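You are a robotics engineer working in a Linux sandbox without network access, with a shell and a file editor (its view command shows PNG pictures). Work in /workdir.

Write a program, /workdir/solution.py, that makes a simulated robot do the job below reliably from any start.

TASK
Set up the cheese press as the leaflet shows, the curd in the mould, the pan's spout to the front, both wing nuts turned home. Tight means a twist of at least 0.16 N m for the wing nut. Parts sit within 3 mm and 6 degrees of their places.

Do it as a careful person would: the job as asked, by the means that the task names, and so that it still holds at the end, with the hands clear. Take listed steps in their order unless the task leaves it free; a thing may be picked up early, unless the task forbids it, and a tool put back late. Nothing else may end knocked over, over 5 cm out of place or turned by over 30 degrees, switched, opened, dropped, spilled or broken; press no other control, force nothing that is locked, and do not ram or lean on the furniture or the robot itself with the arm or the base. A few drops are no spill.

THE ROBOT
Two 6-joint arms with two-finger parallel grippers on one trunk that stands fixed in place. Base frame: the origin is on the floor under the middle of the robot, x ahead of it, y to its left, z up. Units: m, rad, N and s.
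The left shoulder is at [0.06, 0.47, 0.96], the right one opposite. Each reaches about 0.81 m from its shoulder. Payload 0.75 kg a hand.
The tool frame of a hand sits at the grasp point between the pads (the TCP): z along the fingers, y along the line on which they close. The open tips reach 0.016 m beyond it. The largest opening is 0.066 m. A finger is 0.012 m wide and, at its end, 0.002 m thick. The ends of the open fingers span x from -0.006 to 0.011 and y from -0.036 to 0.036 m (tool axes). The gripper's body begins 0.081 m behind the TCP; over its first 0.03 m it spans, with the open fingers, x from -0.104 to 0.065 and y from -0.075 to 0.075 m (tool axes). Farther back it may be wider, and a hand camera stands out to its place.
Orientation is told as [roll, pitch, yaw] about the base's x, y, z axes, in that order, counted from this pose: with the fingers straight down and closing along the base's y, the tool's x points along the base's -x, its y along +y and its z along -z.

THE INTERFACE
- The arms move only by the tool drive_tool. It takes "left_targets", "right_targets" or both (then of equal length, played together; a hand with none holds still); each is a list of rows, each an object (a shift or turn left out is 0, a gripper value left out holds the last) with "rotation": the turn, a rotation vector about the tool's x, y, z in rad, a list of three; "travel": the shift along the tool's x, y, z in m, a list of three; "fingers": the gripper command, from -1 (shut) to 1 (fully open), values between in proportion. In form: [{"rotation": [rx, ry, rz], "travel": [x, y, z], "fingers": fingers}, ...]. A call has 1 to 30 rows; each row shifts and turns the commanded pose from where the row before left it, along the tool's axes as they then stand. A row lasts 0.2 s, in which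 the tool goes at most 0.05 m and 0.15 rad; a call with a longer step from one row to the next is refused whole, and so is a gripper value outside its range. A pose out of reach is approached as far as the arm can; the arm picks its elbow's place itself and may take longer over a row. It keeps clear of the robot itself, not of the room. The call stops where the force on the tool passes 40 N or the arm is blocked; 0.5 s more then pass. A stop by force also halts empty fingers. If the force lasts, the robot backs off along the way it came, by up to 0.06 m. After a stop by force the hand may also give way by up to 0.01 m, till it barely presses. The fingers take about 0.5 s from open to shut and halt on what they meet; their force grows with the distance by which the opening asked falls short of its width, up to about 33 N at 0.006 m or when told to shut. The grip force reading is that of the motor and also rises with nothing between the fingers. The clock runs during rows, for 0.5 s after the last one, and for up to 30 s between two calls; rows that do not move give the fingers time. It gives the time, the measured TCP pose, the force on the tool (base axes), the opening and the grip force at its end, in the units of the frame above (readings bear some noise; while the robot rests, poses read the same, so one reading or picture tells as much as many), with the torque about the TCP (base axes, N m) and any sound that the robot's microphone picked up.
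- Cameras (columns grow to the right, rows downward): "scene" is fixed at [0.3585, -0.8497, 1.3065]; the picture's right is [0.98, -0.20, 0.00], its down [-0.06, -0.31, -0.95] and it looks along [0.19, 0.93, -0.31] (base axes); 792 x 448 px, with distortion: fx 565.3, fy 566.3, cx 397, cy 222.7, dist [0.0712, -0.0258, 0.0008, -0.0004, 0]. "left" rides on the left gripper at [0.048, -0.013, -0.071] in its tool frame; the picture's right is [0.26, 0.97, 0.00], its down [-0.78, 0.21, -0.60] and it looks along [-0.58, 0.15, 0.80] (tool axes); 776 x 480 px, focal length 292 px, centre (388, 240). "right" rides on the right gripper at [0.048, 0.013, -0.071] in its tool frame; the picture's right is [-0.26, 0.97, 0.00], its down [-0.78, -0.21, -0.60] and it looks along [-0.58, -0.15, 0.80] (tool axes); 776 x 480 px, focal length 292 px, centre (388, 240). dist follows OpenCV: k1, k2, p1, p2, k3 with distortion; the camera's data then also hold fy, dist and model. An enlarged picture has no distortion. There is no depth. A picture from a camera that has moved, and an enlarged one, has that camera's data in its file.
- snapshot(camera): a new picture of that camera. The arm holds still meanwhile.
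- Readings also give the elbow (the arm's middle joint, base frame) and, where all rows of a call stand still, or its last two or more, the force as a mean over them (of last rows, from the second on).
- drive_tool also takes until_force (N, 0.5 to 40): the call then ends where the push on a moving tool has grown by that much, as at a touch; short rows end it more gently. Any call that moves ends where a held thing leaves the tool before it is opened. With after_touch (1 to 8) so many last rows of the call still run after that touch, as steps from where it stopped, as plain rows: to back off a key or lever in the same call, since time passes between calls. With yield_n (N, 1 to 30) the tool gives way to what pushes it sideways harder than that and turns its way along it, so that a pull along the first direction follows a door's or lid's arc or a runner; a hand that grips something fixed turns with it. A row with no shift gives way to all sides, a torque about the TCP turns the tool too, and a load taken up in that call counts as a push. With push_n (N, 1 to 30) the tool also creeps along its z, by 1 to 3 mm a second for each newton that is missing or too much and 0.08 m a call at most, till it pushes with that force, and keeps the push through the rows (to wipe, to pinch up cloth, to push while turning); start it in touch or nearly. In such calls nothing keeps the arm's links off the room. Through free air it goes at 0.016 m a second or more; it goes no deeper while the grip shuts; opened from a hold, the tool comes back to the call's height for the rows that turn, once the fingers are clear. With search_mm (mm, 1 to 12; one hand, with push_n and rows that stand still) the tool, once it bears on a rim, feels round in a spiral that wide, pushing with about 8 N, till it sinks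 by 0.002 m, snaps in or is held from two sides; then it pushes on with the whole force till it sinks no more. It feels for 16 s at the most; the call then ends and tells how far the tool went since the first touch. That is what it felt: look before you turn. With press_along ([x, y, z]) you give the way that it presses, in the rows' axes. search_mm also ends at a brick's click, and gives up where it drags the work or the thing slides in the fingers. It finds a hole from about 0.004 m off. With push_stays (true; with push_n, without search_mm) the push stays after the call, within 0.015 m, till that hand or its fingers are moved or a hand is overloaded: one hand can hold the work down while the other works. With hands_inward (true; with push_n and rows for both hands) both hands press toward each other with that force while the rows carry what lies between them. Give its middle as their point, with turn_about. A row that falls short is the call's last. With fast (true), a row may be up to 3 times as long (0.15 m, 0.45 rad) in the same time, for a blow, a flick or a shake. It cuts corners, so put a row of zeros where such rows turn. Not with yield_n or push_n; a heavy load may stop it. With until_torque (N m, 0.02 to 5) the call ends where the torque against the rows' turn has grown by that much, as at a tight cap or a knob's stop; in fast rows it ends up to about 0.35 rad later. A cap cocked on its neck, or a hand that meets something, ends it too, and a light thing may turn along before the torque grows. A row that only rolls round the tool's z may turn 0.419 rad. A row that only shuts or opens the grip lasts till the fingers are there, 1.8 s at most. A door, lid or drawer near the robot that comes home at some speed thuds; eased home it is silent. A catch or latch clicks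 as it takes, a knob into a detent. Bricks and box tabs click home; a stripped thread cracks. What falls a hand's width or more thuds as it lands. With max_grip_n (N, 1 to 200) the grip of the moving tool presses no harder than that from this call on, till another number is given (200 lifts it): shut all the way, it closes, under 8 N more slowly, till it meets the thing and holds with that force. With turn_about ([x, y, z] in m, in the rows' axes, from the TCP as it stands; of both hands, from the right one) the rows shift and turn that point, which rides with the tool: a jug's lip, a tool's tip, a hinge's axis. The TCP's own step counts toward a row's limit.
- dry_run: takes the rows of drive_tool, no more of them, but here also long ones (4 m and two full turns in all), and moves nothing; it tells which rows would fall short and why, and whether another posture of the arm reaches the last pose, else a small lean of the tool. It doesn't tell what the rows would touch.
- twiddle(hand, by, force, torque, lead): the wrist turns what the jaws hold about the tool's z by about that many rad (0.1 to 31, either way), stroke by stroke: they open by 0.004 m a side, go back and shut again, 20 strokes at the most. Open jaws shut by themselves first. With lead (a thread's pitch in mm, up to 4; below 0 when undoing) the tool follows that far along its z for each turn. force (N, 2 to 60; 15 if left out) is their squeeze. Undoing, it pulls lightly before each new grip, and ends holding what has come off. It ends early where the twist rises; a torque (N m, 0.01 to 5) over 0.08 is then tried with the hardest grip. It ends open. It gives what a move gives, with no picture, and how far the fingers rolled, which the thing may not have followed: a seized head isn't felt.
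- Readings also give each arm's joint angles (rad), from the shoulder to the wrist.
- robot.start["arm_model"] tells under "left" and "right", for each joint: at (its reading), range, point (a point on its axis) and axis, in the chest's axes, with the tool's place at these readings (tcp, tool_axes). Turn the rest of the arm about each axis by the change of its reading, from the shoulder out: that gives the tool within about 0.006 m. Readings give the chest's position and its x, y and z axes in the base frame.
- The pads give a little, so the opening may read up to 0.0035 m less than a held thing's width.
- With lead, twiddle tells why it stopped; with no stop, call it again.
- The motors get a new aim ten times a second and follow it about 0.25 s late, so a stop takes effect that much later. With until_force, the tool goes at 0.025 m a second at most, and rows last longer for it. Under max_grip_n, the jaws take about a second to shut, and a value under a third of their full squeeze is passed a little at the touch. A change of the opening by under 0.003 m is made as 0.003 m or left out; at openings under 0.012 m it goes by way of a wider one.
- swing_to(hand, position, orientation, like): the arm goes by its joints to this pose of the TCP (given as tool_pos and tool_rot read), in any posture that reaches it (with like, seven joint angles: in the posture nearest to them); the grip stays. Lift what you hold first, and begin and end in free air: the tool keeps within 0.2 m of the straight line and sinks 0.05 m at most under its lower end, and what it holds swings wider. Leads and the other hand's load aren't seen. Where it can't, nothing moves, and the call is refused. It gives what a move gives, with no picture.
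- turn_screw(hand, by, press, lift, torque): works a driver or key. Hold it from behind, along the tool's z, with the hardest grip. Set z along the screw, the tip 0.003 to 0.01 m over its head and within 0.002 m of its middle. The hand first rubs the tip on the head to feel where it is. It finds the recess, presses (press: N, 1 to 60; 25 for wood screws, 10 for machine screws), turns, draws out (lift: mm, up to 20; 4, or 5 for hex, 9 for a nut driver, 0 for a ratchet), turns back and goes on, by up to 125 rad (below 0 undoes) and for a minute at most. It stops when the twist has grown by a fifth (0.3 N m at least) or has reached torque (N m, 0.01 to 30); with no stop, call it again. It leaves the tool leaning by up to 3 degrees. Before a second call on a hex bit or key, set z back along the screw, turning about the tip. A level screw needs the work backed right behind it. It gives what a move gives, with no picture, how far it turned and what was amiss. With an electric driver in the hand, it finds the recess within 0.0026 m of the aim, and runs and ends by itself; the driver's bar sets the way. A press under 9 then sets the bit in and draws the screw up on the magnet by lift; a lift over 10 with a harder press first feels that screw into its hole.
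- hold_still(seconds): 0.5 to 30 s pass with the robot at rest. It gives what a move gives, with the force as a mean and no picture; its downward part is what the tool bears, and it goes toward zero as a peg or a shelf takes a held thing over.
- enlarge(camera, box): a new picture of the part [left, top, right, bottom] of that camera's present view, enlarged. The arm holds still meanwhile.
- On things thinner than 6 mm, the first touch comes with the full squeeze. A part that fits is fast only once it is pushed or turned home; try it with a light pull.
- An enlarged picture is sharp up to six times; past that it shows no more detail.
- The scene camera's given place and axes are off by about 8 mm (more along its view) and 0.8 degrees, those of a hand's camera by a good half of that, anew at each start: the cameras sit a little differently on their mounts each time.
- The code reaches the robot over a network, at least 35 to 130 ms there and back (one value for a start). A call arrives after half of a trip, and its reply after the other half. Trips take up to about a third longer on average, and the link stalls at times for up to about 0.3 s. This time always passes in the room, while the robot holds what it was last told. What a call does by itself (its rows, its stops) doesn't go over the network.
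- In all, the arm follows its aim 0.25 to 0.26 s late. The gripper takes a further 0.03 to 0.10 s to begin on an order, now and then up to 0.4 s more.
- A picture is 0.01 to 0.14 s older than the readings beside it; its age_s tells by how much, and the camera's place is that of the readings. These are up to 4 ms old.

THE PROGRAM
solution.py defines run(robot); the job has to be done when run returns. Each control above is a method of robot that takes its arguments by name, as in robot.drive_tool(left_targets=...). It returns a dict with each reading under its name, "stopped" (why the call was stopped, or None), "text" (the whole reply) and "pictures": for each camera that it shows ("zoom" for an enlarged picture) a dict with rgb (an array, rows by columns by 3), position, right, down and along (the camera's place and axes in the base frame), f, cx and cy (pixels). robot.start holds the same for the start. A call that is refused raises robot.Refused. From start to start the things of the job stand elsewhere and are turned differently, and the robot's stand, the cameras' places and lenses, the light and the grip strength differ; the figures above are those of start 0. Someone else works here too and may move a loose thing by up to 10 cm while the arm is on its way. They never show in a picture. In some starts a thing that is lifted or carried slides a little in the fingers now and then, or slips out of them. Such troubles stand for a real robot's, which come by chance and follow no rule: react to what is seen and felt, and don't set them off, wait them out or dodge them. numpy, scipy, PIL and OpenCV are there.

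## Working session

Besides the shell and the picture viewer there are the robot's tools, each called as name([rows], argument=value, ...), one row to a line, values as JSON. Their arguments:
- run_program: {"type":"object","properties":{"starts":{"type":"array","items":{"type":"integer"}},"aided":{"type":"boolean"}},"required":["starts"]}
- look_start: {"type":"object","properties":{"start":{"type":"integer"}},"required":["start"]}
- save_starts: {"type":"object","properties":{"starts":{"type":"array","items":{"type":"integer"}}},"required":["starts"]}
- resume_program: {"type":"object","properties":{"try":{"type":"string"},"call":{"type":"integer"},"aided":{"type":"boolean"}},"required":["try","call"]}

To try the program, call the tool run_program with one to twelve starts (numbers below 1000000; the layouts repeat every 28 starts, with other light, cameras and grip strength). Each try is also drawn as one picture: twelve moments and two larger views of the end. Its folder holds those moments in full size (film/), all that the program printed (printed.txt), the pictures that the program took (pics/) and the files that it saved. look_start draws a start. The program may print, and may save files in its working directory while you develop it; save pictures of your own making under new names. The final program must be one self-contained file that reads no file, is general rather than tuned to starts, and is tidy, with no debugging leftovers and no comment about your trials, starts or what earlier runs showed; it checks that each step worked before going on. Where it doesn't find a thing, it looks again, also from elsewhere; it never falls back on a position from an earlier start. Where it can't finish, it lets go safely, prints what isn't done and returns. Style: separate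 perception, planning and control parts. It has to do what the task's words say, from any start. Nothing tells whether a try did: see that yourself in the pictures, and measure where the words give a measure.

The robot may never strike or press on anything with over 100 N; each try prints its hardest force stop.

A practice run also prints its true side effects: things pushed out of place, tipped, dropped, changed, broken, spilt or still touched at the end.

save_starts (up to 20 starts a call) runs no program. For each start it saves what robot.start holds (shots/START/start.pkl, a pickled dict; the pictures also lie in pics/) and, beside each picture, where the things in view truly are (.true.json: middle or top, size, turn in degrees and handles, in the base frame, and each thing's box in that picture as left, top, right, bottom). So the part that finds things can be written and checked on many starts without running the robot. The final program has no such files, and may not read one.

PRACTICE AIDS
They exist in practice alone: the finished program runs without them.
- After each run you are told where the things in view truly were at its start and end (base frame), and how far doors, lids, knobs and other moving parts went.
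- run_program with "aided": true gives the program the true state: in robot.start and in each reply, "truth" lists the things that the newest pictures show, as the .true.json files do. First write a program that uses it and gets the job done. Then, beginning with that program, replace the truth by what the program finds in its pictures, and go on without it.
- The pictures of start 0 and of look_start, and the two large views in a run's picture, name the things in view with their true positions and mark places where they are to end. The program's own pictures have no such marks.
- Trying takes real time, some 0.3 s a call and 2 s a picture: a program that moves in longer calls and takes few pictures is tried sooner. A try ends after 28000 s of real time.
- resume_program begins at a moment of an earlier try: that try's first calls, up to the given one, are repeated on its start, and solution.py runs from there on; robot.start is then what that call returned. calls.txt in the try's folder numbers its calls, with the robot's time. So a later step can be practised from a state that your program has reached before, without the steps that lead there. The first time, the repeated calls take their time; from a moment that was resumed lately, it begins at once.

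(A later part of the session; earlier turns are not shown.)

```bash
cd /workdir && cat src/g_plan.py
```

```text
# ======================================================================================
# PLANNING
# ======================================================================================

CHANCE = np.random.default_rng(0)


# ---- Room for the hand, and postures that suit the arm ----------------------------------

@dataclass
class Probe:
    """Points in the tool frame, each with the distance that it has to keep from other things."""
    points: np.ndarray
    margins: np.ndarray


@functools.lru_cache(64)
def hand_probe(opening):
    fingers = fingers_shape(opening).solids
    tips = np.concatenate([blade.skin(4 * MM) for blade in fingers[:2]])
    points = np.concatenate([tips[tips[:, 2] > 0], *[blade.skin(10 * MM) for blade in fingers[:2]],
                             *[solid.skin(20 * MM) for solid in (*fingers[2:], *HAND_BODY)]])
    return Probe(points, np.clip(0.1 * (FINGER_TIP[2] - points[:, 2]), 0.2 * MM, 8 * MM))


def travel_probe(opening, load=None):
    """The hand with what it holds, all with one margin."""
    points = hand_probe(round(opening, 3)).points
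    if load:
        shape = load.thing.kind.shape
        points = np.r_[points, carry(load.pose, shape.skin(max(5 * MM, shape.radius / 8)))]
    return Probe(points, np.full(len(points), 15 * MM))


class Room:
    """Everything that an arm has to keep clear of."""
    FAR, LIMB_RADIUS, LIMB_MARGIN = 0.07, 0.035, 0.012
    LIMB = np.outer(np.linspace(0, FOREARM, 11), Z)
    PEDESTAL = Lathe([(0, -100), (110, -100), (110, 60), (0, 60)])

    def __init__(self, world, arms, without=(), more=()):
        self.world = world
        self.solids = [Placed(solid, pose) for shape, pose in [*world.bodies(without), *more] for solid in shape.solids]
        self.solids += [Placed(self.PEDESTAL, shift(arm.shoulder)) for arm in arms]
        self.bounds = np.array([(solid.corners.min(0) - self.FAR, solid.corners.max(0) + self.FAR) for solid in self.solids])

    def distance(self, points, floor=True):
        flat = points.reshape(-1, 3)
        x, y, z = flat.T.copy()
        nearest = np.minimum(self.world.room_behind(flat), self.FAR)
        if floor:
            nearest = np.minimum(nearest, z - self.world.height)
        involved = ((self.bounds[:, 0] < flat.max(0)) & (self.bounds[:, 1] > flat.min(0))).all(1)
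        for index in np.flatnonzero(involved):
            low, high = self.bounds[index]
            near = np.flatnonzero((z < high[2]) & (x > low[0]) & (x < high[0]) & (y > low[1]) & (y < high[1]))
            nearest[near] = np.minimum(nearest[near], self.solids[index].distance(flat[near]))
        return nearest.reshape(points.shape[:-1])

    def crowding(self, arm, postures, probe):
        """For each posture the worst ratio of margin to distance: over 1 is too near."""
        _, fore, _, tool = link_poses(arm.shoulder, postures)
        distance = self.distance(np.concatenate([carry(fore, self.LIMB), carry(tool, probe.points)], -2))
        limb, hand = np.split(distance, [len(self.LIMB)], -1)
        return np.maximum(self.LIMB_MARGIN / np.maximum(limb.min(-1) - self.LIMB_RADIUS, 1e-5),
                          (probe.margins / np.maximum(hand, 1e-5)).max(-1))


def ramp(value, start, end):
    """Zero at the start, one at the end and infinite beyond."""
    share = (value - start) / (end - start)
    return np.where(share <= 1, np.maximum(share, 0) ** 2, np.inf)


def strain(q):
    """The cost of a posture: the arm is steered best away from its limits and from stretched joints."""
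    slack = np.minimum(q - JOINT_RANGE[0], JOINT_RANGE[1] - q).min(-1)
    return (2 * ramp(q[..., 2], 1.1, 0.52) + ramp(q[..., 2], 2.3, 2.7) + ramp(q[..., 4], 0.6, 0.25)
            + ramp(slack, 0.25, 0.06) + 0.5 * ramp(abs(q[..., 3]), 0.8, 2.1) + 0.02 * q[..., 5] ** 2)


def strain_along(postures):
    """The strain of a move through postures, which must not lie on both sides of a joint's gap."""
    return np.where(abs(np.diff(postures, axis=-2)).max((-1, -2)) < 1.2, strain(postures).max(-1), np.inf)


def cheapest_route(starts, ends, costs, true_cost):
    """The best route from the first node to the last, and its cost.

    The costs of the links are estimates; a link's true cost is asked for only when it is on the best route.
    """
    usable = np.isfinite(costs)
    last = max(starts.max(), ends.max())
    graph = csr_matrix((costs[usable] + 1e-6, (starts[usable], ends[usable])), shape=(last + 1, last + 1))
    true_cost, settled = functools.cache(true_cost), set()
    while len(settled) < 2000:
        totals, before = dijkstra(graph, indices=0, return_predecessors=True)
        if np.isinf(totals[last]):
            break
        route = [last]
        while route[0]:
            route.insert(0, before[route[0]])
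        fresh = [link for link in itertools.pairwise(route) if link not in settled]
        if not fresh:
            return route, totals[last]
        for link in fresh:
            graph[link] = true_cost(*link) + 1e-6
        settled.update(fresh)
    return None, np.inf


# ---- Paths ------------------------------------------------------------------------------

def waypoints(arm, start, goal):
    """Postures that may lie on a way between two others: round each of them, and mixtures of both."""
    near = []
    up, back, home = combinations([0, 0.025, 0.06, 0.12, 0.2, 0.28], [0, 0.04, 0.1], [0, 0.06, 0.15])
    for end in (start, goal):
        tool = tool_pose(arm.shoulder, end)
        inward = unit((arm.shoulder - place_of(tool)) * [1, 1, 0])
        near.append(arm.posture(shift(np.outer(up, Z) + np.outer(home, inward) - np.outer(back, tool[:3, 2])) @ tool)[1:])
        near.append(end + CHANCE.normal([0, -0.3, 0, 0, 0, 0], [0.2, 0.2, 0.25, 0.3, 0.4, 0.5], (40, 6)))
    mixed = start + CHANCE.choice([0, 0.5, 1], (150, 6)) * (goal - start)
    mixed[:, 1:3] += CHANCE.uniform([-0.9, -0.4], [0, 0.5], (150, 2))
    mixed[100:, 3:5] = CHANCE.uniform([-1, 0.5], [1, 1.9], (50, 2))
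    postures = np.concatenate([*near, mixed])
    return postures[np.isfinite(strain(postures))]


def plan_path(room, arm, goal):
    """Postures through which the arm gets to a goal. Near its ends the path may be as tight as they are.

    A load is kept low and over the counter where that can be done.
    """
    world, probe = room.world, travel_probe(arm.opening, arm.load)
    nodes = np.concatenate([[arm.q], waypoints(arm, arm.q, goal), [goal]])
    crowding = room.crowding(arm, nodes, probe)
    tips, leeway = place_of(tool_pose(arm.shoulder, nodes[[0, -1]])), 0.9 / crowding[[0, -1]] - 0.02
    reach = np.array([0.6, 0.6, 0.45, 0.2, 0.2, 0.08])
    lengths = cdist(nodes * reach, nodes * reach)

    def unease(postures, crowding):
        places = place_of(tool_pose(arm.shoulder, postures))
        allowed = (1 / crowding >= np.minimum(1, (leeway + 10 * cdist(places, tips)).min(1))) & (crowding < 100)
        costs = np.where(allowed, 3 * (crowding.clip(0.35, 1.5) - 0.35), np.inf)
        if arm.load:
            margin = (places[:, :2] - [world.front, world.side]).min(1)
            costs += 6 * (1 - margin / 0.06).clip(0, 2) + 3 * (places[:, 2] - world.height)
        return costs

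    def true_cost(a, b):
        postures = np.linspace(nodes[a], nodes[b], 3 + int(lengths[a, b] / 0.012))[1:-1]
        for sample in (postures[::6], postures):
            costs = unease(sample, room.crowding(arm, sample, probe))
            if np.isinf(costs).any():
                break
        return 0.04 + lengths[a, b] * (1 + costs.mean())

    costs = unease(nodes, crowding)
    costs[[0, -1]] = costs[[0, -1]].clip(0, 2)
    starts, ends = combinations(np.arange(len(nodes) - 1), np.arange(1, len(nodes)))
    estimates = 0.04 + (lengths[starts, ends] + 1e-6) * (1.25 + 0.4 * (costs[starts] + costs[ends]))
    route, _ = cheapest_route(starts, ends, estimates, true_cost)
    if route is None:
        raise Trouble(f"no free way for the {arm.side} arm")
    return nodes[route[1:]]


def plan_view(room, arms, points, direction, distance):
    """The arm and posture from which an empty hand best sees some points, from about a direction and distance."""
    azimuth, lean, stretch = combinations(circle(24), np.arange(-75, 76, 15) * DEG, [1, 1.3, 1.7])
    hands, sight, options = leaning(azimuth, lean), unit(np.array([-0.3, 0, 1])), []
    for arm in arms:
        eyes = points.mean(0) - carry(hands, sight) * (distance * stretch)[:, None]
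        postures = arm.posture(shift(eyes - carry(hands, place_of(arm.mount))) @ hands)
        costs = strain(postures) + 6 * (1 + carry(hands, sight) @ direction) + stretch + 0.1 * norm(postures - arm.q, axis=1)
        options += [(cost, arm, q) for cost, q in zip(costs, postures) if np.isfinite(cost)]
    for _, arm, q in sorted(options, key=lambda option: option[0]):
        eye = place_of(tool_pose(arm.shoulder, q) @ arm.mount)
        hidden = np.min([solid.entry(eye, points - eye) for solid in room.solids], 0) < 0.97
        if hidden.mean() < 0.3 and room.crowding(arm, q, travel_probe(FULL_OPENING)) < 0.4:
            return arm, q
    raise Trouble("no place to look from")


# ---- Grips ------------------------------------------------------------------------------

FINGER_PLAY, CURD_GRIP = 14 * MM, 4
APPROACH = 45 * MM
LEANS = np.arange(-110, 111, 10) * DEG


@dataclass
class Grip:
    """The tool's pose in the frame of a thing, and how wide the thing is there."""
    tool: np.ndarray
    width: float
    cost: float = 0.0

    @property
    def opening(self):
        return round(min(self.width + FINGER_PLAY, FULL_OPENING), 3)


def pinches(x, y, z, width, depth, azimuth=0.0, leans=LEANS, cost=0.0):
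    """Grips with level jaws on a point of a thing, the finger tips reaching some depth past it."""
    points = np.stack(np.broadcast_arrays(x, y, z + 0 * leans), 1) * MM
    tools = shift(points) @ leaning(azimuth, leans) @ shift(depth * MM * Z - FINGER_TIP)
    return [Grip(tool, width * MM, cost + 0.2 * lean ** 2) for tool, lean in zip(tools, leans)]


def wall_pinches(radius, z, width, depth, bearings, cost=0.0):
    return [grip for bearing in bearings for side in (-1, 1) for grip in pinches(
        radius * math.cos(bearing), radius * math.sin(bearing), z, width, depth, bearing + side * math.pi / 2,
        LEANS[abs(LEANS) < 1.1], cost)]


GRIPS = {
    PAN: wall_pinches(58.2, 14, 3.6, 5, np.arange(-45, 226, 15) * DEG),
    GRID: wall_pinches(51, 25, 4, 5, [0]) + wall_pinches(42.8, 10.5, 4.4, 1, circle(24)[2:-1], cost=3),
    MOULD: wall_pinches(37.5, 69, 3, 6, [0]),
    CURD: pinches(0, 0, 47, 60, 5),
    FOLLOWER: pinches(0, 0, 22, 18, 5),
    PUSHER: pinches(0, 0, 38, 36, 6) + pinches(0, 0, 57, 12, 3, cost=1),
    BAR: [grip for x in (-30, 0, 30) for grip in pinches(x, 0, 14, 36, 6, cost=abs(x) / 40)],
    SPRING: pinches(0, 0, 20, 17.4, 5) + pinches(0, 0, 30, 17.4, 5, cost=0.2),
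    WASHER: pinches(0, 0, 3, 26, 4) + pinches(0, 0, 0.4 + 5 * abs(np.sin(LEANS)) + 4 * np.cos(LEANS), 26, 4, cost=0.5),
    NUT: pinches(0, 0, 18.5, 46, 4, math.pi / 2),
}


@functools.cache
def symmetries(kind):
    turns = turn(Z, circle(round(2 * math.pi / kind.period) if kind.period else 24))
    flipped = shift(kind.shape.centre) @ UPSIDE_DOWN @ shift(-kind.shape.centre)
    return np.concatenate([turns, turns @ flipped]) if kind.reversible else turns


@functools.cache
def grips_for(kind):
    """The grips in which the open hand stays out of the thing itself."""
    return [grip for grip in GRIPS[kind] if kind.shape.distance(
        carry(grip.tool, hand_probe(grip.opening).points)).min() > -0.5 * MM]


# ---- Carrying a thing to its place, if need be by way of the counter and the other hand ----

@dataclass
class Spot:
    """Where a thing is taken or let go, how far it travels up from there, and the cost of using the place.

    A spot with a giver lies in the air: there that arm hands the thing to the other.
    """
    pose: np.ndarray
    rise: float = 0.03
    cost: float = 0.0
    final: bool = False
    giver: "Arm" = None


@dataclass
class Visit:
    """A hand at a spot, with its grip as seen in the spot's frame."""
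    arm: "Arm"
    spot: Spot
    grip: Grip
    cost: float


def visit_tools(spot, tools, steps=1):
    """The poses of a visit: the empty hand moves along its fingers, the loaded one straight up or down."""
    shares = np.linspace(0, 1, steps + 1)[:, None]
    tools = tools[..., None, :, :]
    return np.concatenate([tools @ shift(-APPROACH * shares[:0:-1] * Z), shift(spot.rise * shares * Z) @ tools], -3)


def visit_strain(arm, spot, tools, floor):
    """The strain of visits; it ignores all obstacles but the floor."""
    costs = np.full(tools.shape[:-2], np.inf)
    likely = (abs(tools[..., 2, 1]) < 0.4) & (tools[..., 2, 2] < 0.4)
    likely &= norm(place_of(tools) - WRIST_TO_TCP * tools[..., :3, 2] - arm.shoulder, axis=-1) < 0.6
    if spot.giver:
        outward = np.sign(arm.shoulder[1])
        likely &= ((tools[..., 1, 3] - spot.pose[1, 3]) * outward > 0.025) & (tools[..., 1, 2] * outward < -0.55)
    likely[likely] = carry(tools[likely], HAND_CORNERS)[..., 2].min(-1) > floor
    if likely.any():
        costs[likely] = strain_along(arm.posture(visit_tools(spot, tools[likely])))
    return costs


def best_visit(room, arm, spot, kind, grip):
    """The best of the alike grips that a thing's symmetry offers at a spot, or None."""
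    variants = symmetries(kind) @ grip.tool
    costs = visit_strain(arm, spot, spot.pose @ variants, room.world.height)
    steps = 2 + int(spot.rise / 0.025)
    for index in np.argsort(costs)[:np.isfinite(costs).sum()]:
        postures = arm.posture(visit_tools(spot, spot.pose @ variants[index], steps))
        crowding = room.crowding(arm, postures[:steps + 1], hand_probe(grip.opening)).max()
        if crowding < 1:
            crowding = max(crowding, room.crowding(arm, postures[steps:], hand_probe(grip.width)).max())
        if crowding < 1:
            return Visit(arm, spot, Grip(variants[index], grip.width), costs[index] + ramp(crowding, 0.4, 1))
    return None


def stagings(world, thing, keep_out=()):
    """Free and level places where a thing can be put down, most of them where both arms get."""
    kind, spots = thing.kind, []
    others = Room(world, [], [thing, *world.all(BOARD)], keep_out)
    skin = CHANCE.permutation(kind.shape.skin(kind.shape.radius / 5))[:60]
    for rest in kind.rests:
        count = 8000 if kind.shape.radius > 0.05 else 2500
        poses = turn(Z, CHANCE.uniform(0, 2 * math.pi, count)) @ rest @ shift(-kind.shape.centre)
        poses[:, 0, 3] += world.front + CHANCE.uniform(0.02, CHANCE.choice([0.2, 0.42], count))
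        poses[:, 1, 3] += CHANCE.normal(0, CHANCE.choice([0.1, 0.4], count)).clip(-0.65, 0.65)
        centres = carry(poses, kind.shape.centre)
        stand = centres[:, None] + (carry(poses, skin) - centres[:, None]) * (0.4 if kind is BAR else 1)
        stand += 6 * MM * unit((stand - centres[:, None]) * [1, 1, 0])
        grounds = world.ground(stand.reshape(-1, 3)).reshape(count, -1)
        poses[:, 2, 3] += grounds[:, 0] - carry(poses[0], kind.shape.corners)[:, 2].min()
        margins = (stand[..., :2] - [world.front, world.side]).min((1, 2))
        chosen = (np.ptp(grounds, axis=1) < MM) & (margins > 0.012)
        poses, margins = poses[chosen], margins[chosen]
        points = carry(poses, skin)
        level = world.ground(points.reshape(-1, 3)).reshape(len(poses), -1).max(1) < points[..., 2].min(1) + MM
        costs = ramp(others.distance(points, floor=False).min(1), 0.04, 0.012) + ramp(margins, 0.06, 0.012)
        costs += 2 * (rest is ON_ITS_SIDE and not kind.period)
        usable = level & np.isfinite(costs)
        spots += [Spot(pose, cost=cost) for pose, cost in zip(poses[usable], costs[usable])][:500]
    return [spots[index] for index in CHANCE.permutation(len(spots))]


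def meeting_places(world, arms, thing):
    """Spots in the air at which a long thing can go from hand to hand."""
    if thing.kind is not BAR:
        return []
    ahead, aside, up, yaw = combinations([0.04, 0.08, 0.13], [-0.12, -0.06, 0, 0.06, 0.12], [0.07, 0.14, 0.22, 0.29],
                                         np.array([70, 90, 110]) * DEG)
    poses = shift(np.stack([world.front + ahead, aside, world.height + up], 1)) @ turn(Z, yaw)
    gaps = Room(world, arms, [thing]).distance(carry(poses, thing.kind.shape.skin(0.012))).min(1)
    costs = 1 + 3 * up + ramp(gaps, 0.05, 0.025)
    return [Spot(pose, cost=cost, giver=arm) for pose, cost in zip(poses, costs) if np.isfinite(cost) for arm in arms]


LEG_COST = 4.0


def plan_transfer(world, arms, thing, goals, rise=0.03):
    """The visits in which a thing is taken and put down, in turn, until it is at one of the goals.

    If an arm already holds the thing, the first visit is the one in which it is put down.
    """
    room, kind = Room(world, arms, [thing]), thing.kind
    holder = next((arm for arm in arms if arm.load), None)
    grips = grips_for(kind) + ([Grip(invert(holder.load.pose), holder.load.width, np.inf)] if holder else [])
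    variants = symmetries(kind) @ np.array([grip.tool for grip in grips])[:, None]
    hands = list(itertools.product(arms, grips))
    fees, sides = LEG_COST + np.array([grip.cost for _, grip in hands]), np.arange(len(hands)) // len(grips)

    def solve(spots):
        first_hand, end = len(spots), len(spots) + len(hands)
        visit = functools.cache(lambda spot, hand: best_visit(
            room, hands[hand - first_hand][0], spots[spot], kind, hands[hand - first_hand][1]))
        strains = np.array([np.concatenate([visit_strain(arm, spot, spot.pose @ variants, world.height).min(1)
                                            for arm in arms]) for spot in spots]) + 0.3
        if holder:
            strains[0] = np.inf
        spot_costs, finals = np.array([spot.cost for spot in spots]), np.array([spot.final for spot in spots])
        givers = np.array([arms.index(spot.giver) if spot.giver else -1 for spot in spots])
        at, by = np.nonzero(np.isfinite(strains))
        links = [(at, first_hand + by, np.where(finals[at] | (givers[at] == sides[by]), np.inf, strains[at, by] + fees[by])),
                 (first_hand + by, at, np.where(givers[at] == 1 - sides[by], np.inf, strains[at, by] + spot_costs[at])),
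                 (np.flatnonzero(finals), np.full(finals.sum(), end), np.zeros(finals.sum()))]
        if holder:
            links.append(([0], [first_hand + (arms.index(holder) + 1) * len(grips) - 1], [0]))

        def true_cost(a, b):
            if b == end or (holder and a == 0):
                return 0
            found = visit(min(a, b), max(a, b))
            return found.cost + (fees[b - first_hand] if a < b else spot_costs[b]) if found else np.inf

        route, cost = cheapest_route(*joined(links), true_cost)
        return route and [visit(*sorted(link)) for link in itertools.pairwise(route[bool(holder):-1])], cost

    direct = [Spot(thing.pose, rise), *goals]
    visits, cost = solve(direct)
    if cost > (1 if holder else 2) * LEG_COST + 2:
        spots, meetings = stagings(world, thing), meeting_places(world, arms, thing)
        visits, cost = solve(direct + meetings + spots[:len(spots) * 8 // max(8, len(grips))])
        if not visits:
            visits, cost = solve(direct + meetings + spots)
    if not visits:
        raise Trouble(f"no way to bring the {kind.name} to its place")
    return visits


def plan_sightings(room, arm, tool, points):
    """Two postures round a tool pose from which the camera sees some points past the fingers and their load."""
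    bearing, away, up = combinations(circle(12), [0.025, 0.05, 0.09], [0.005, 0.03, 0.07])
    offsets = turn(Z, bearing)[:, :3, 0] * away[:, None] + np.outer(up, Z)
    postures = np.r_[[arm.posture(tool)], arm.posture(shift(offsets) @ tool)]
    postures = postures[np.isfinite(strain(postures)) & (abs(postures - postures[0]).max(1) < 1)]
    crowding = room.crowding(arm, postures, travel_probe(arm.opening, arm.load))
    costs, sights = strain(postures) + ramp(crowding, 0.5, max(1.0, 1.01 * crowding[0])), []
    for index, place in enumerate(tool_pose(arm.shoulder, postures)):
        view = blank_view(place @ arm.mount)
        hiding = [(fingers_shape(arm.opening), place), (arm.load.thing.kind.shape, place @ arm.load.pose)]
        costs[index] += 8 * norm(place_of(place) - place_of(tool)) - 5 * math.sqrt(view.shows(points, hiding).mean())
        sights.append(unit(points.mean(0) - view.eye))
    first = costs.argmin()
    second = (costs - 4 * norm(np.array(sights) - sights[first], axis=1).clip(0, 0.45)).argmin()
    return sorted(postures[[first, second]], key=lambda posture: norm(posture - arm.q))
```

```bash
cd /workdir && cat src/h_press.py src/m_control.py
```

```text
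# ---- The press: its steps, the strokes that turn a nut, and a place for it within reach ----

@dataclass(eq=False)
class Step:
    """A part's seat on the base, in millimetres: how high it sits, at what height it meets its guide,
    how far above its seat it may be let go, and how far it may be set off the guide's middle."""
    kind: Kind
    guide: Kind
    x: float
    height: float
    entry: float
    drop: float
    play: float = 0.0

    @property
    def seat(self):
        return shift(np.array([self.x, 0, self.height]) * MM)

    def place(self, world):
        """The seat as it now stands."""
        seat = world.base.pose @ self.seat
        for step, guide in world.seated.items():
            if step.kind is self.guide:
                offset = (place_of(guide.pose) - place_of(seat)) * [1, 1, 0]
                seat = shift(offset * max(0, 1 - self.play * MM / max(norm(offset), 1e-9))) @ seat
        return seat

    def landmarks(self, world):
        """Points of the press that show where the part has to go."""
        if self.height > 150:
            rods = [self.x * MM] if self.x else [-ROD_X, ROD_X]
            return carry(world.base.pose, [(x, 0, ROD_TOP - down) for x in rods for down in (0, 0.01, 0.022)])
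        if self.guide is BASE:
            return carry(world.base.pose, [solid.at for solid in (*RODS, *PEGS)])
        ring = along_ring(self.kind.shape.high[0] * 1.15, (self.entry - self.height) * MM * Z, 1)[0]
        return carry(self.place(world), ring)

    def goals(self, seat):
        yaws = circle(24)[:12] if self.kind is NUT else [0]
        return [Spot(shift(drop * MM * Z) @ seat @ turn(Z, yaw), (self.entry + 16 - self.height - drop) * MM, drop / 15, True)
                for drop in np.arange(0, self.drop + 1, 5) for yaw in yaws]


STEPS = [Step(PAN, BASE, 0, 28, 37.5, 0), Step(GRID, PAN, 0, 31.5, 46, 5, 0.5), Step(MOULD, GRID, 0, 36.5, 46, 0, 1),
         Step(CURD, MOULD, 0, 36.5, 111.5, 45, 1), Step(FOLLOWER, MOULD, 0, 91.5, 111.5, 5),
         Step(PUSHER, FOLLOWER, 0, 101.5, 119.5, 5), Step(BAR, BASE, 0, 151.5, 235, 30),
         *[Step(kind, BASE, x, height, 235, drop) for kind, height, drop in
           ((SPRING, 171.5, 25), (WASHER, 211.5, 10), (NUT, 226, 0)) for x in (-95, 95)]]

BEARINGS = circle(36)
STROKE_SPAN = 10
STROKE_LEANS = np.array([-75, -60, -45, -30, 15, 30, 45, 55, 65, 75, 85]) * DEG
STROKE_OPENING = 0.062
HUB_HEIGHT, WING_HEIGHT, NUT_TRAVEL, PITCH = 10.5 * MM, 18.5 * MM, 9.5 * MM, 1.25 * MM


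def stroke_tools(point, bearing, lean):
    """Tool poses with the finger tips at a point of a nut's axis."""
    return shift(point) @ leaning(bearing, lean) @ shift(4 * MM * Z - FINGER_TIP)


def stroke_strains(arm, seats, room=None):
    """The strain of strokes at each lean and each bearing at which they may end."""
    def postures_at(height):
        points = place_of(seats)[..., None, None, :] + height * Z
        return arm.posture(stroke_tools(points, BEARINGS, STROKE_LEANS[:, None] + 0 * BEARINGS))

    postures = postures_at(WING_HEIGHT)
    costs = strain(postures)
    if room and np.isfinite(costs).any():
        lowest = postures_at(HUB_HEIGHT - NUT_TRAVEL)[np.isfinite(costs)]
        costs[np.isfinite(costs)] += ramp(room.crowding(arm, lowest, hand_probe(STROKE_OPENING)), 0.4, 0.9)
    window = (np.arange(len(BEARINGS))[:, None] + np.arange(STROKE_SPAN + 1)) % len(BEARINGS)
    jumps = abs(np.roll(postures, -1, -2) - postures).max(-1)[..., window[:, :-1]].max(-1)
    return np.where(jumps < 0.8, (costs[..., window].max(-1) + costs[..., window].mean(-1)) / 2, np.inf)


def plan_strokes(room, arms, seat):
    """The arm, the lean and the last bearing for the strokes that turn a nut."""
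    costs = np.array([stroke_strains(arm, seat, room) for arm in arms])
    if np.isinf(costs).all():
        raise Trouble("no arm can turn the nut")
    arm, lean, bearing = np.unravel_index(costs.argmin(), costs.shape)
    return arms[arm], STROKE_LEANS[lean], BEARINGS[bearing]


def step_costs(world, arms, step, thing, poses):
    """How hard a step is with the base at each of some poses."""
    model = World(0.0)
    model.things = [Thing(BASE, HOME)] + [Thing(done.kind, done.seat) for done in STEPS[:STEPS.index(step)]]
    room, kind = Room(model, []), step.kind
    goal = max(step.goals(step.seat), key=lambda goal: place_of(goal.pose)[2])
    grips = [grip for grip in grips_for(kind) if grip.tool[2, 2] < -0.45]
    variants = (circle_of(kind) @ np.array([grip.tool for grip in grips])[:, None]).reshape(-1, 4, 4)
    family = np.arange(len(variants)) // len(circle_of(kind))
    chosen = np.random.default_rng(0).permutation(len(variants))[:150 if kind is not GRID else None]
    probe = hand_probe(grips[0].opening)
    chosen = chosen[[(room.distance(carry(goal.pose @ variant, probe.points)) > probe.margins).all()
                     for variant in variants[chosen]]]
    costs = []
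    for arm in arms:
        taking = np.array([visit_strain(arm, Spot(thing.pose), thing.pose @ symmetries(kind) @ grip.tool, world.height).min()
                           for grip in grips])
        taking = np.minimum(taking, LEG_COST * (2 if kind is BAR else 1)) + [grip.cost for grip in grips]
        tools = poses[:, None] @ goal.pose @ variants[chosen]
        costs.append((visit_strain(arm, goal, tools, world.height) + taking[family[chosen]]).min(1))
    return np.min(costs, 0)


def circle_of(kind):
    return turn(Z, circle(12)) if kind is NUT or not kind.period else symmetries(kind)[:round(2 * math.pi / kind.period)]


def base_gap(world, poses, things):
    """How far the plinth stays from the counter's edge, the backdrop and some things."""
    rim = carry(poses, PLINTH_RIM)
    flat = rim.reshape(-1, 3)
    gaps = [flat[:, 0] - world.front + 0.022, world.room_behind(flat)] + [thing.distance(flat) for thing in things]
    return np.min(gaps, 0).reshape(rim.shape[:-1]).min(-1)


def misplacement(poses, goal):
    """How far poses of the base are from a goal; turns count much, as they are best made while there is room."""
    ends = np.outer([-0.16, 0.16], X)
    return np.sqrt(np.square(carry(poses, ends) - carry(goal, ends)).sum(-1).mean(-1))


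def plan_workplace(world, arms):
    """The pose of the base between the boards at which the steps are easiest, counting the way there."""
    base = world.base
    dx, dy, yaw = combinations(np.arange(-12, 2) * 0.02, np.arange(-5, 6) * 0.02, np.arange(-6, 7) * 15 * DEG)
    poses = shift(place_of(base.pose) + np.stack([dx, dy, 0 * dx], 1)) @ turn(Z, heading(base.pose) + yaw)
    stay = (dx == 0) & (dy == 0) & (yaw == 0)
    poses = poses[stay | (base_gap(world, poses, world.all(BOARD)) > 0.022)]
    way = misplacement(poses, base.pose)
    costs = 2 * (way > 0.005) + 25 * way
    for step in STEPS[-2:]:
        costs += 3 * np.min([stroke_strains(arm, poses @ step.seat).min((1, 2)) for arm in arms], 0).clip(0, 20)
    best = np.argsort(costs)[:300]
    poses, costs = poses[best], costs[best]
    for step in STEPS:
        costs += step_costs(world, arms, step, world.all(step.kind)[-(step.x > 0)], poses).clip(0, 60)
    return poses[costs.argmin()]


def swept_by_base(start, goal):
    """Room that the plinth may need on its way."""
    return [(PLINTH_ROOM, start @ nudge(share * difference(start, goal))) for share in np.linspace(0, 1, 6)]


DRAG_INERTIA = 0.12 ** 2 + ROD_X ** 2
DRAG_LAG, ROD_OPENING = 6 * MM, 36 * MM


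@functools.cache
def rod_grips(rod):
    """Tool poses at the foot of a rod that the hand gets to without touching the base."""
    tools = np.array([grip.tool for z in (55, 70) for grip in pinches(0, 0, z, 7.6, 6, leans=LEANS[abs(LEANS) < 1.4])])
    tools = (shift(rod * X) @ turn(Z, circle(24))[:, None] @ tools).reshape(-1, 4, 4)
    probe, ways = hand_probe(ROD_OPENING), visit_tools(Spot(HOME, 0), tools, 2)[:, :3]
    return tools[[(BASE.shape.distance(carry(way, probe.points).reshape(-1, 3)) * 0.7 > np.tile(probe.margins, 3)).all()
                  for way in ways]]


def dragged(pose, rod, travels):
    """The poses through which the base slides when it is pulled by a rod."""
    poses = [np.tile(pose, (len(travels), 1, 1))]
    for _ in range(8):
        point, step = carry(poses[-1], rod * X), travels / 8
        spin = np.cross(point - place_of(poses[-1]), step)[:, 2] / DRAG_INERTIA
        poses.append(shift(point + step) @ turn(Z, spin) @ shift(-point) @ poses[-1])
    return np.stack(poses, 1)


@dataclass
class Pull:
    """An arm's grip on a rod, given in the frame of the base, and the way that it pulls."""
    arm: "Arm"
    rod: float
    grip: np.ndarray
    travel: np.ndarray


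def plan_pull(world, arms, goal):
    """The pull that brings the base nearest to a goal; None if none helps."""
    base, spot, probe = world.base, Spot(world.base.pose, 0), hand_probe(ROD_OPENING)
    others, before = [thing for thing in world.things if thing is not base], Room(world, arms)
    bearing, length = combinations(circle(36), [0.012, 0.02, 0.03, 0.045, 0.06, 0.08, 0.1])
    travels, options = turn(Z, bearing)[:, :3, 0] * length[:, None], []
    for rod in (-ROD_X, ROD_X):
        poses = dragged(base.pose, rod, travels)
        gaps = base_gap(world, poses, others)
        safe = (gaps >= np.minimum(gaps[:, :1], 0.006 + 0.1 * length[:, None]) - MM).all(1)
        options += [(left, rod, travel, end) for left, travel, end in
                    zip(misplacement(poses[safe, -1], goal), travels[safe], poses[safe, -1])]
    for left, rod, travel, end in sorted(options, key=lambda option: option[0])[:60]:
        if left > misplacement(base.pose, goal) - 0.003:
            break
        tools = shift([0 * travel, travel])[:, None] @ base.pose @ rod_grips(rod)
        costs = np.array([visit_strain(arm, spot, tools, world.height).max(0) for arm in arms]) + 30 * rod_grips(rod)[:, 2, 3]
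        after = Room(world.with_pose(base, end), arms)
        for rank in np.argsort(costs, None)[:min(15, np.isfinite(costs).sum())]:
            side, index = np.unravel_index(rank, costs.shape)
            first, last = postures = arms[side].posture(visit_tools(spot, tools[:, index], 2)[:, :3])
            if (np.isfinite(strain_along(postures[:, 2])) and before.crowding(arms[side], first, probe).max() < 0.8
                    and after.crowding(arms[side], last, probe).max() < 0.8):
                return Pull(arms[side], rod, rod_grips(rod)[index], travel)
    return None


# ======================================================================================
# CONTROL
# ======================================================================================

class Stopped(Trouble):
    """The robot ended a move early."""


class Arm:
    """One arm with its calibration. Postures are true joint angles: readings plus offsets."""

    FRICTION = np.array([2.8, 2.2, 7.8, 0.8, 2.0, 1.8]) * 1e-3
    FRICTION_BY_LOAD = np.array([0, 0.67, 0, 0.3, 0.7, 0])
    FINGERS_DOWN = turn(Y, math.pi)

    def __init__(self, robot, side):
        self.robot, self.side = robot, side
        self.mirror = np.array([-1, 1, 1, -1, 1, -1] if side == "left" else [1] * 6)
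        self.shoulder = np.array(robot.start["chest position"]) + [0.06, -0.47 * self.mirror[0], 0]
        self.offsets, self.mount = np.zeros(6), CAMERA_MOUNT[side]
        self.trim, self.load = np.zeros(6), None
        self.note(robot.start)
        self.aim, self.aim_is_known = self.reading, False

    def note(self, reply):
        tool = shift(reply[f"{self.side}_tool_pos"]) @ self.FINGERS_DOWN
        tool[:3, :3] = Rotation.from_euler("xyz", reply[f"{self.side}_tool_rot"]).as_matrix() @ tool[:3, :3]
        coarse = np.delete(reply[f"{self.side}_joint angles"], 2) * self.mirror
        fine = joint_angles(self.shoulder, tool)
        self.reading = fine if np.all(abs(fine - coarse) < 0.01) else coarse
        self.opening = reply[f"{self.side}_width"]
        self.force = np.array(reply[f"{self.side}_force"])
        self.moment = np.array(reply[f"{self.side}_moment"])

    @property
    def q(self):
        return self.reading + self.offsets

    @property
    def tool(self):
        return tool_pose(self.shoulder, self.q)

    def posture(self, tool):
        return joint_angles(self.shoulder, tool)

    def sag(self, q):
        """How far gravity pulls each joint from its aim."""
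        upper, fore, wrist, tool = link_poses(self.shoulder, q)
        hand, arm = tool[..., :3, 2], fore[..., :3, 2]
        levers = [0 * hand, 2.5 * hand + 8.3 * arm + 15.3 * upper[..., :3, :3] @ unit(UPPER_ARM),
                  1.1 * hand + 8.7 * arm, 9.8 * hand, 3.8 * hand, -1.7 * tool[..., :3, 0]]
        axes = [0 * hand, upper[..., :3, 1], upper[..., :3, 1], arm, wrist[..., :3, 1], hand]
        return 1e-3 * np.stack([(np.cross(lever, -Z) * axis).sum(-1) for lever, axis in zip(levers, axes)], -1)

    def swing(self, q):
        """An absolute move through free air, after which the motors' aim is known."""
        aim = q - self.offsets - self.sag(q)
        tool = tool_pose(self.shoulder, aim)
        turned = Rotation.from_matrix((tool @ self.FINGERS_DOWN)[:3, :3]).as_euler("xyz")
        self.note(self.robot.swing_to(hand=self.side, position=place_of(tool).tolist(), orientation=turned.tolist(),
                                      like=np.insert(aim * self.mirror, 2, 0).tolist()))
        self.aim, self.aim_is_known = aim, True

    def paced(self, path, speed):
        """Postures along a path, one for each row, easing in and out."""
        tools = tool_pose(self.shoulder, path)
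        steps = difference(tools[:-1], tools[1:])
        rows = np.maximum(norm(steps[:, :3], axis=1) / (0.2 * speed), norm(steps[:, 3:], axis=1) / min(0.28, 1.4 * speed))
        rows = np.r_[0, np.cumsum(np.maximum(rows, abs(np.diff(path, axis=0)).max(1) / 0.3) + 1e-9)]
        count = math.ceil(rows[-1]) + (2 if rows[-1] > 1 else 0)
        pace = np.minimum(np.minimum(np.arange(1, count + 1) / 2, np.arange(count, 0, -1) / 3), 1)
        marks = np.cumsum(pace) / pace.sum() * rows[-1]
        return np.stack([np.interp(marks, rows, column) for column in path.T], 1)

    def aims(self, postures):
        """The aims that take the arm through postures: each joint is led by its sag and its friction."""
        last, way, ways = self.q, np.zeros(6), []
        for q in postures:
            moving = abs(q - last) > 7e-4
            way, last = np.where(moving, np.sign(q - last), way), np.where(moving, q, last)
            ways.append(way)
        sag = self.sag(postures)
        return postures - self.offsets - sag + self.trim + np.array(ways) * (self.FRICTION + self.FRICTION_BY_LOAD * abs(sag))

    def send(self, aims, fingers=None, **options):
        """Plays joint aims as rows; raises Stopped where the robot ends them early."""
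        for first in range(0, len(aims), 30):
            chunk = np.concatenate([[self.aim], aims[first:first + 30]])
            tools = tool_pose(self.shoulder, chunk)
            steps = difference(tools[:-1], tools[1:])
            rows = [{"travel": step[:3].tolist(), "rotation": step[3:].tolist()} for step in steps]
            if fingers is not None:
                rows[0]["fingers"] = float(np.clip(2 * fingers / FULL_OPENING - 1, -1, 1))
            if norm(steps[:, :3], axis=1).max() > 0.049 or norm(steps[:, 3:], axis=1).max() > 0.149:
                options["fast"] = True
            reply = self.robot.drive_tool(**{f"{self.side}_targets": rows}, **options)
            self.note(reply)
            self.aim = chunk[-1]
            if reply["stopped"] or "out of reach" in reply["text"]:
                self.aim, self.aim_is_known = self.reading, False
                raise Stopped(f"the {self.side} arm was stopped: {reply['stopped'] or 'out of reach'}")

    def follow(self, legs, speed, rest=0, **options):
        """Goes along chains of postures, slowing down between them, and rests for some rows."""
        if np.isnan(np.concatenate(legs)).any():
            raise Trouble(f"the {self.side} arm does not reach there")
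        starts = [self.q] + [leg[-1] for leg in legs]
        aims = self.aims(np.concatenate([self.paced(np.r_[[start], leg], speed) for start, leg in zip(starts, legs)]))
        self.send(np.concatenate([aims, aims[-1:].repeat(rest, 0)]), **options)

    def go(self, postures, speed=0.26):
        """Goes from posture to posture by even turns of the joints."""
        if not self.aim_is_known:
            self.swing(self.q)
        self.trim = np.zeros(6)
        self.follow([np.linspace(a, b, 12)[1:] for a, b in itertools.pairwise([self.q, *postures])], speed, rest=1)

    def glide(self, tool, speed=0.08):
        """Moves the tool along a straight line."""
        step = difference(self.tool, tool)
        shares = np.linspace(0, 1, 2 + int(norm(step[:3]) / 0.01 + norm(step[3:]) / 0.05))[1:]
        path = self.posture(self.tool @ nudge(shares[:, None] * step))
        if not abs(np.diff(np.r_[[self.q], path], axis=0)).max() < 0.6:
            raise Trouble(f"the {self.side} arm does not reach there")
        self.follow([path], speed, rest=1)

    def settle(self, tool, tolerance=0.8 * MM):
        """Glides to a pose in free air and makes up for what the arm falls short; its height matters least."""
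        for _ in range(4):
            self.glide(tool)
            self.trim += 0.4 * (self.posture(tool) - self.q).clip(-0.008, 0.008)
            if norm((place_of(self.tool) - place_of(tool)) * [1, 1, 0.6]) < tolerance:
                break

    def relax(self):
        """Stops pulling or pushing."""
        self.send((self.reading - self.sag(self.q))[None].repeat(2, 0))

    def open(self, opening):
        self.load = None
        self.send(self.aim[None], opening)

    def shut(self, force=200):
        self.send(self.aim[None], 0, max_grip_n=force)

    def grips(self, width):
        """Whether the opening is that of a thing so wide, which may give a little."""
        return max(0.7 * MM, 0.8 * width - 2 * MM) < self.opening < width + 5 * MM

    def snapshot(self):
        return Shot(self.robot.snapshot(camera=self.side)["pictures"][self.side], self)

    def close_up(self, points, margin=1.15):
        """An enlarged picture round the given points."""
        pixels = blank_view(self.tool @ self.mount).project(points)[0].clip(0, PICTURE_SIZE)
        size = PICTURE_SIZE * np.clip((np.ptp(pixels, axis=0) / PICTURE_SIZE).max() * margin + 0.04, 1 / 6, 1)
        corner = ((pixels.min(0) + pixels.max(0) - size) / 2).clip(0, PICTURE_SIZE - size)
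        window = np.r_[corner, corner + size].round().astype(int).tolist()
        return Shot(self.robot.enlarge(camera=self.side, box=window)["pictures"]["zoom"], self)
```

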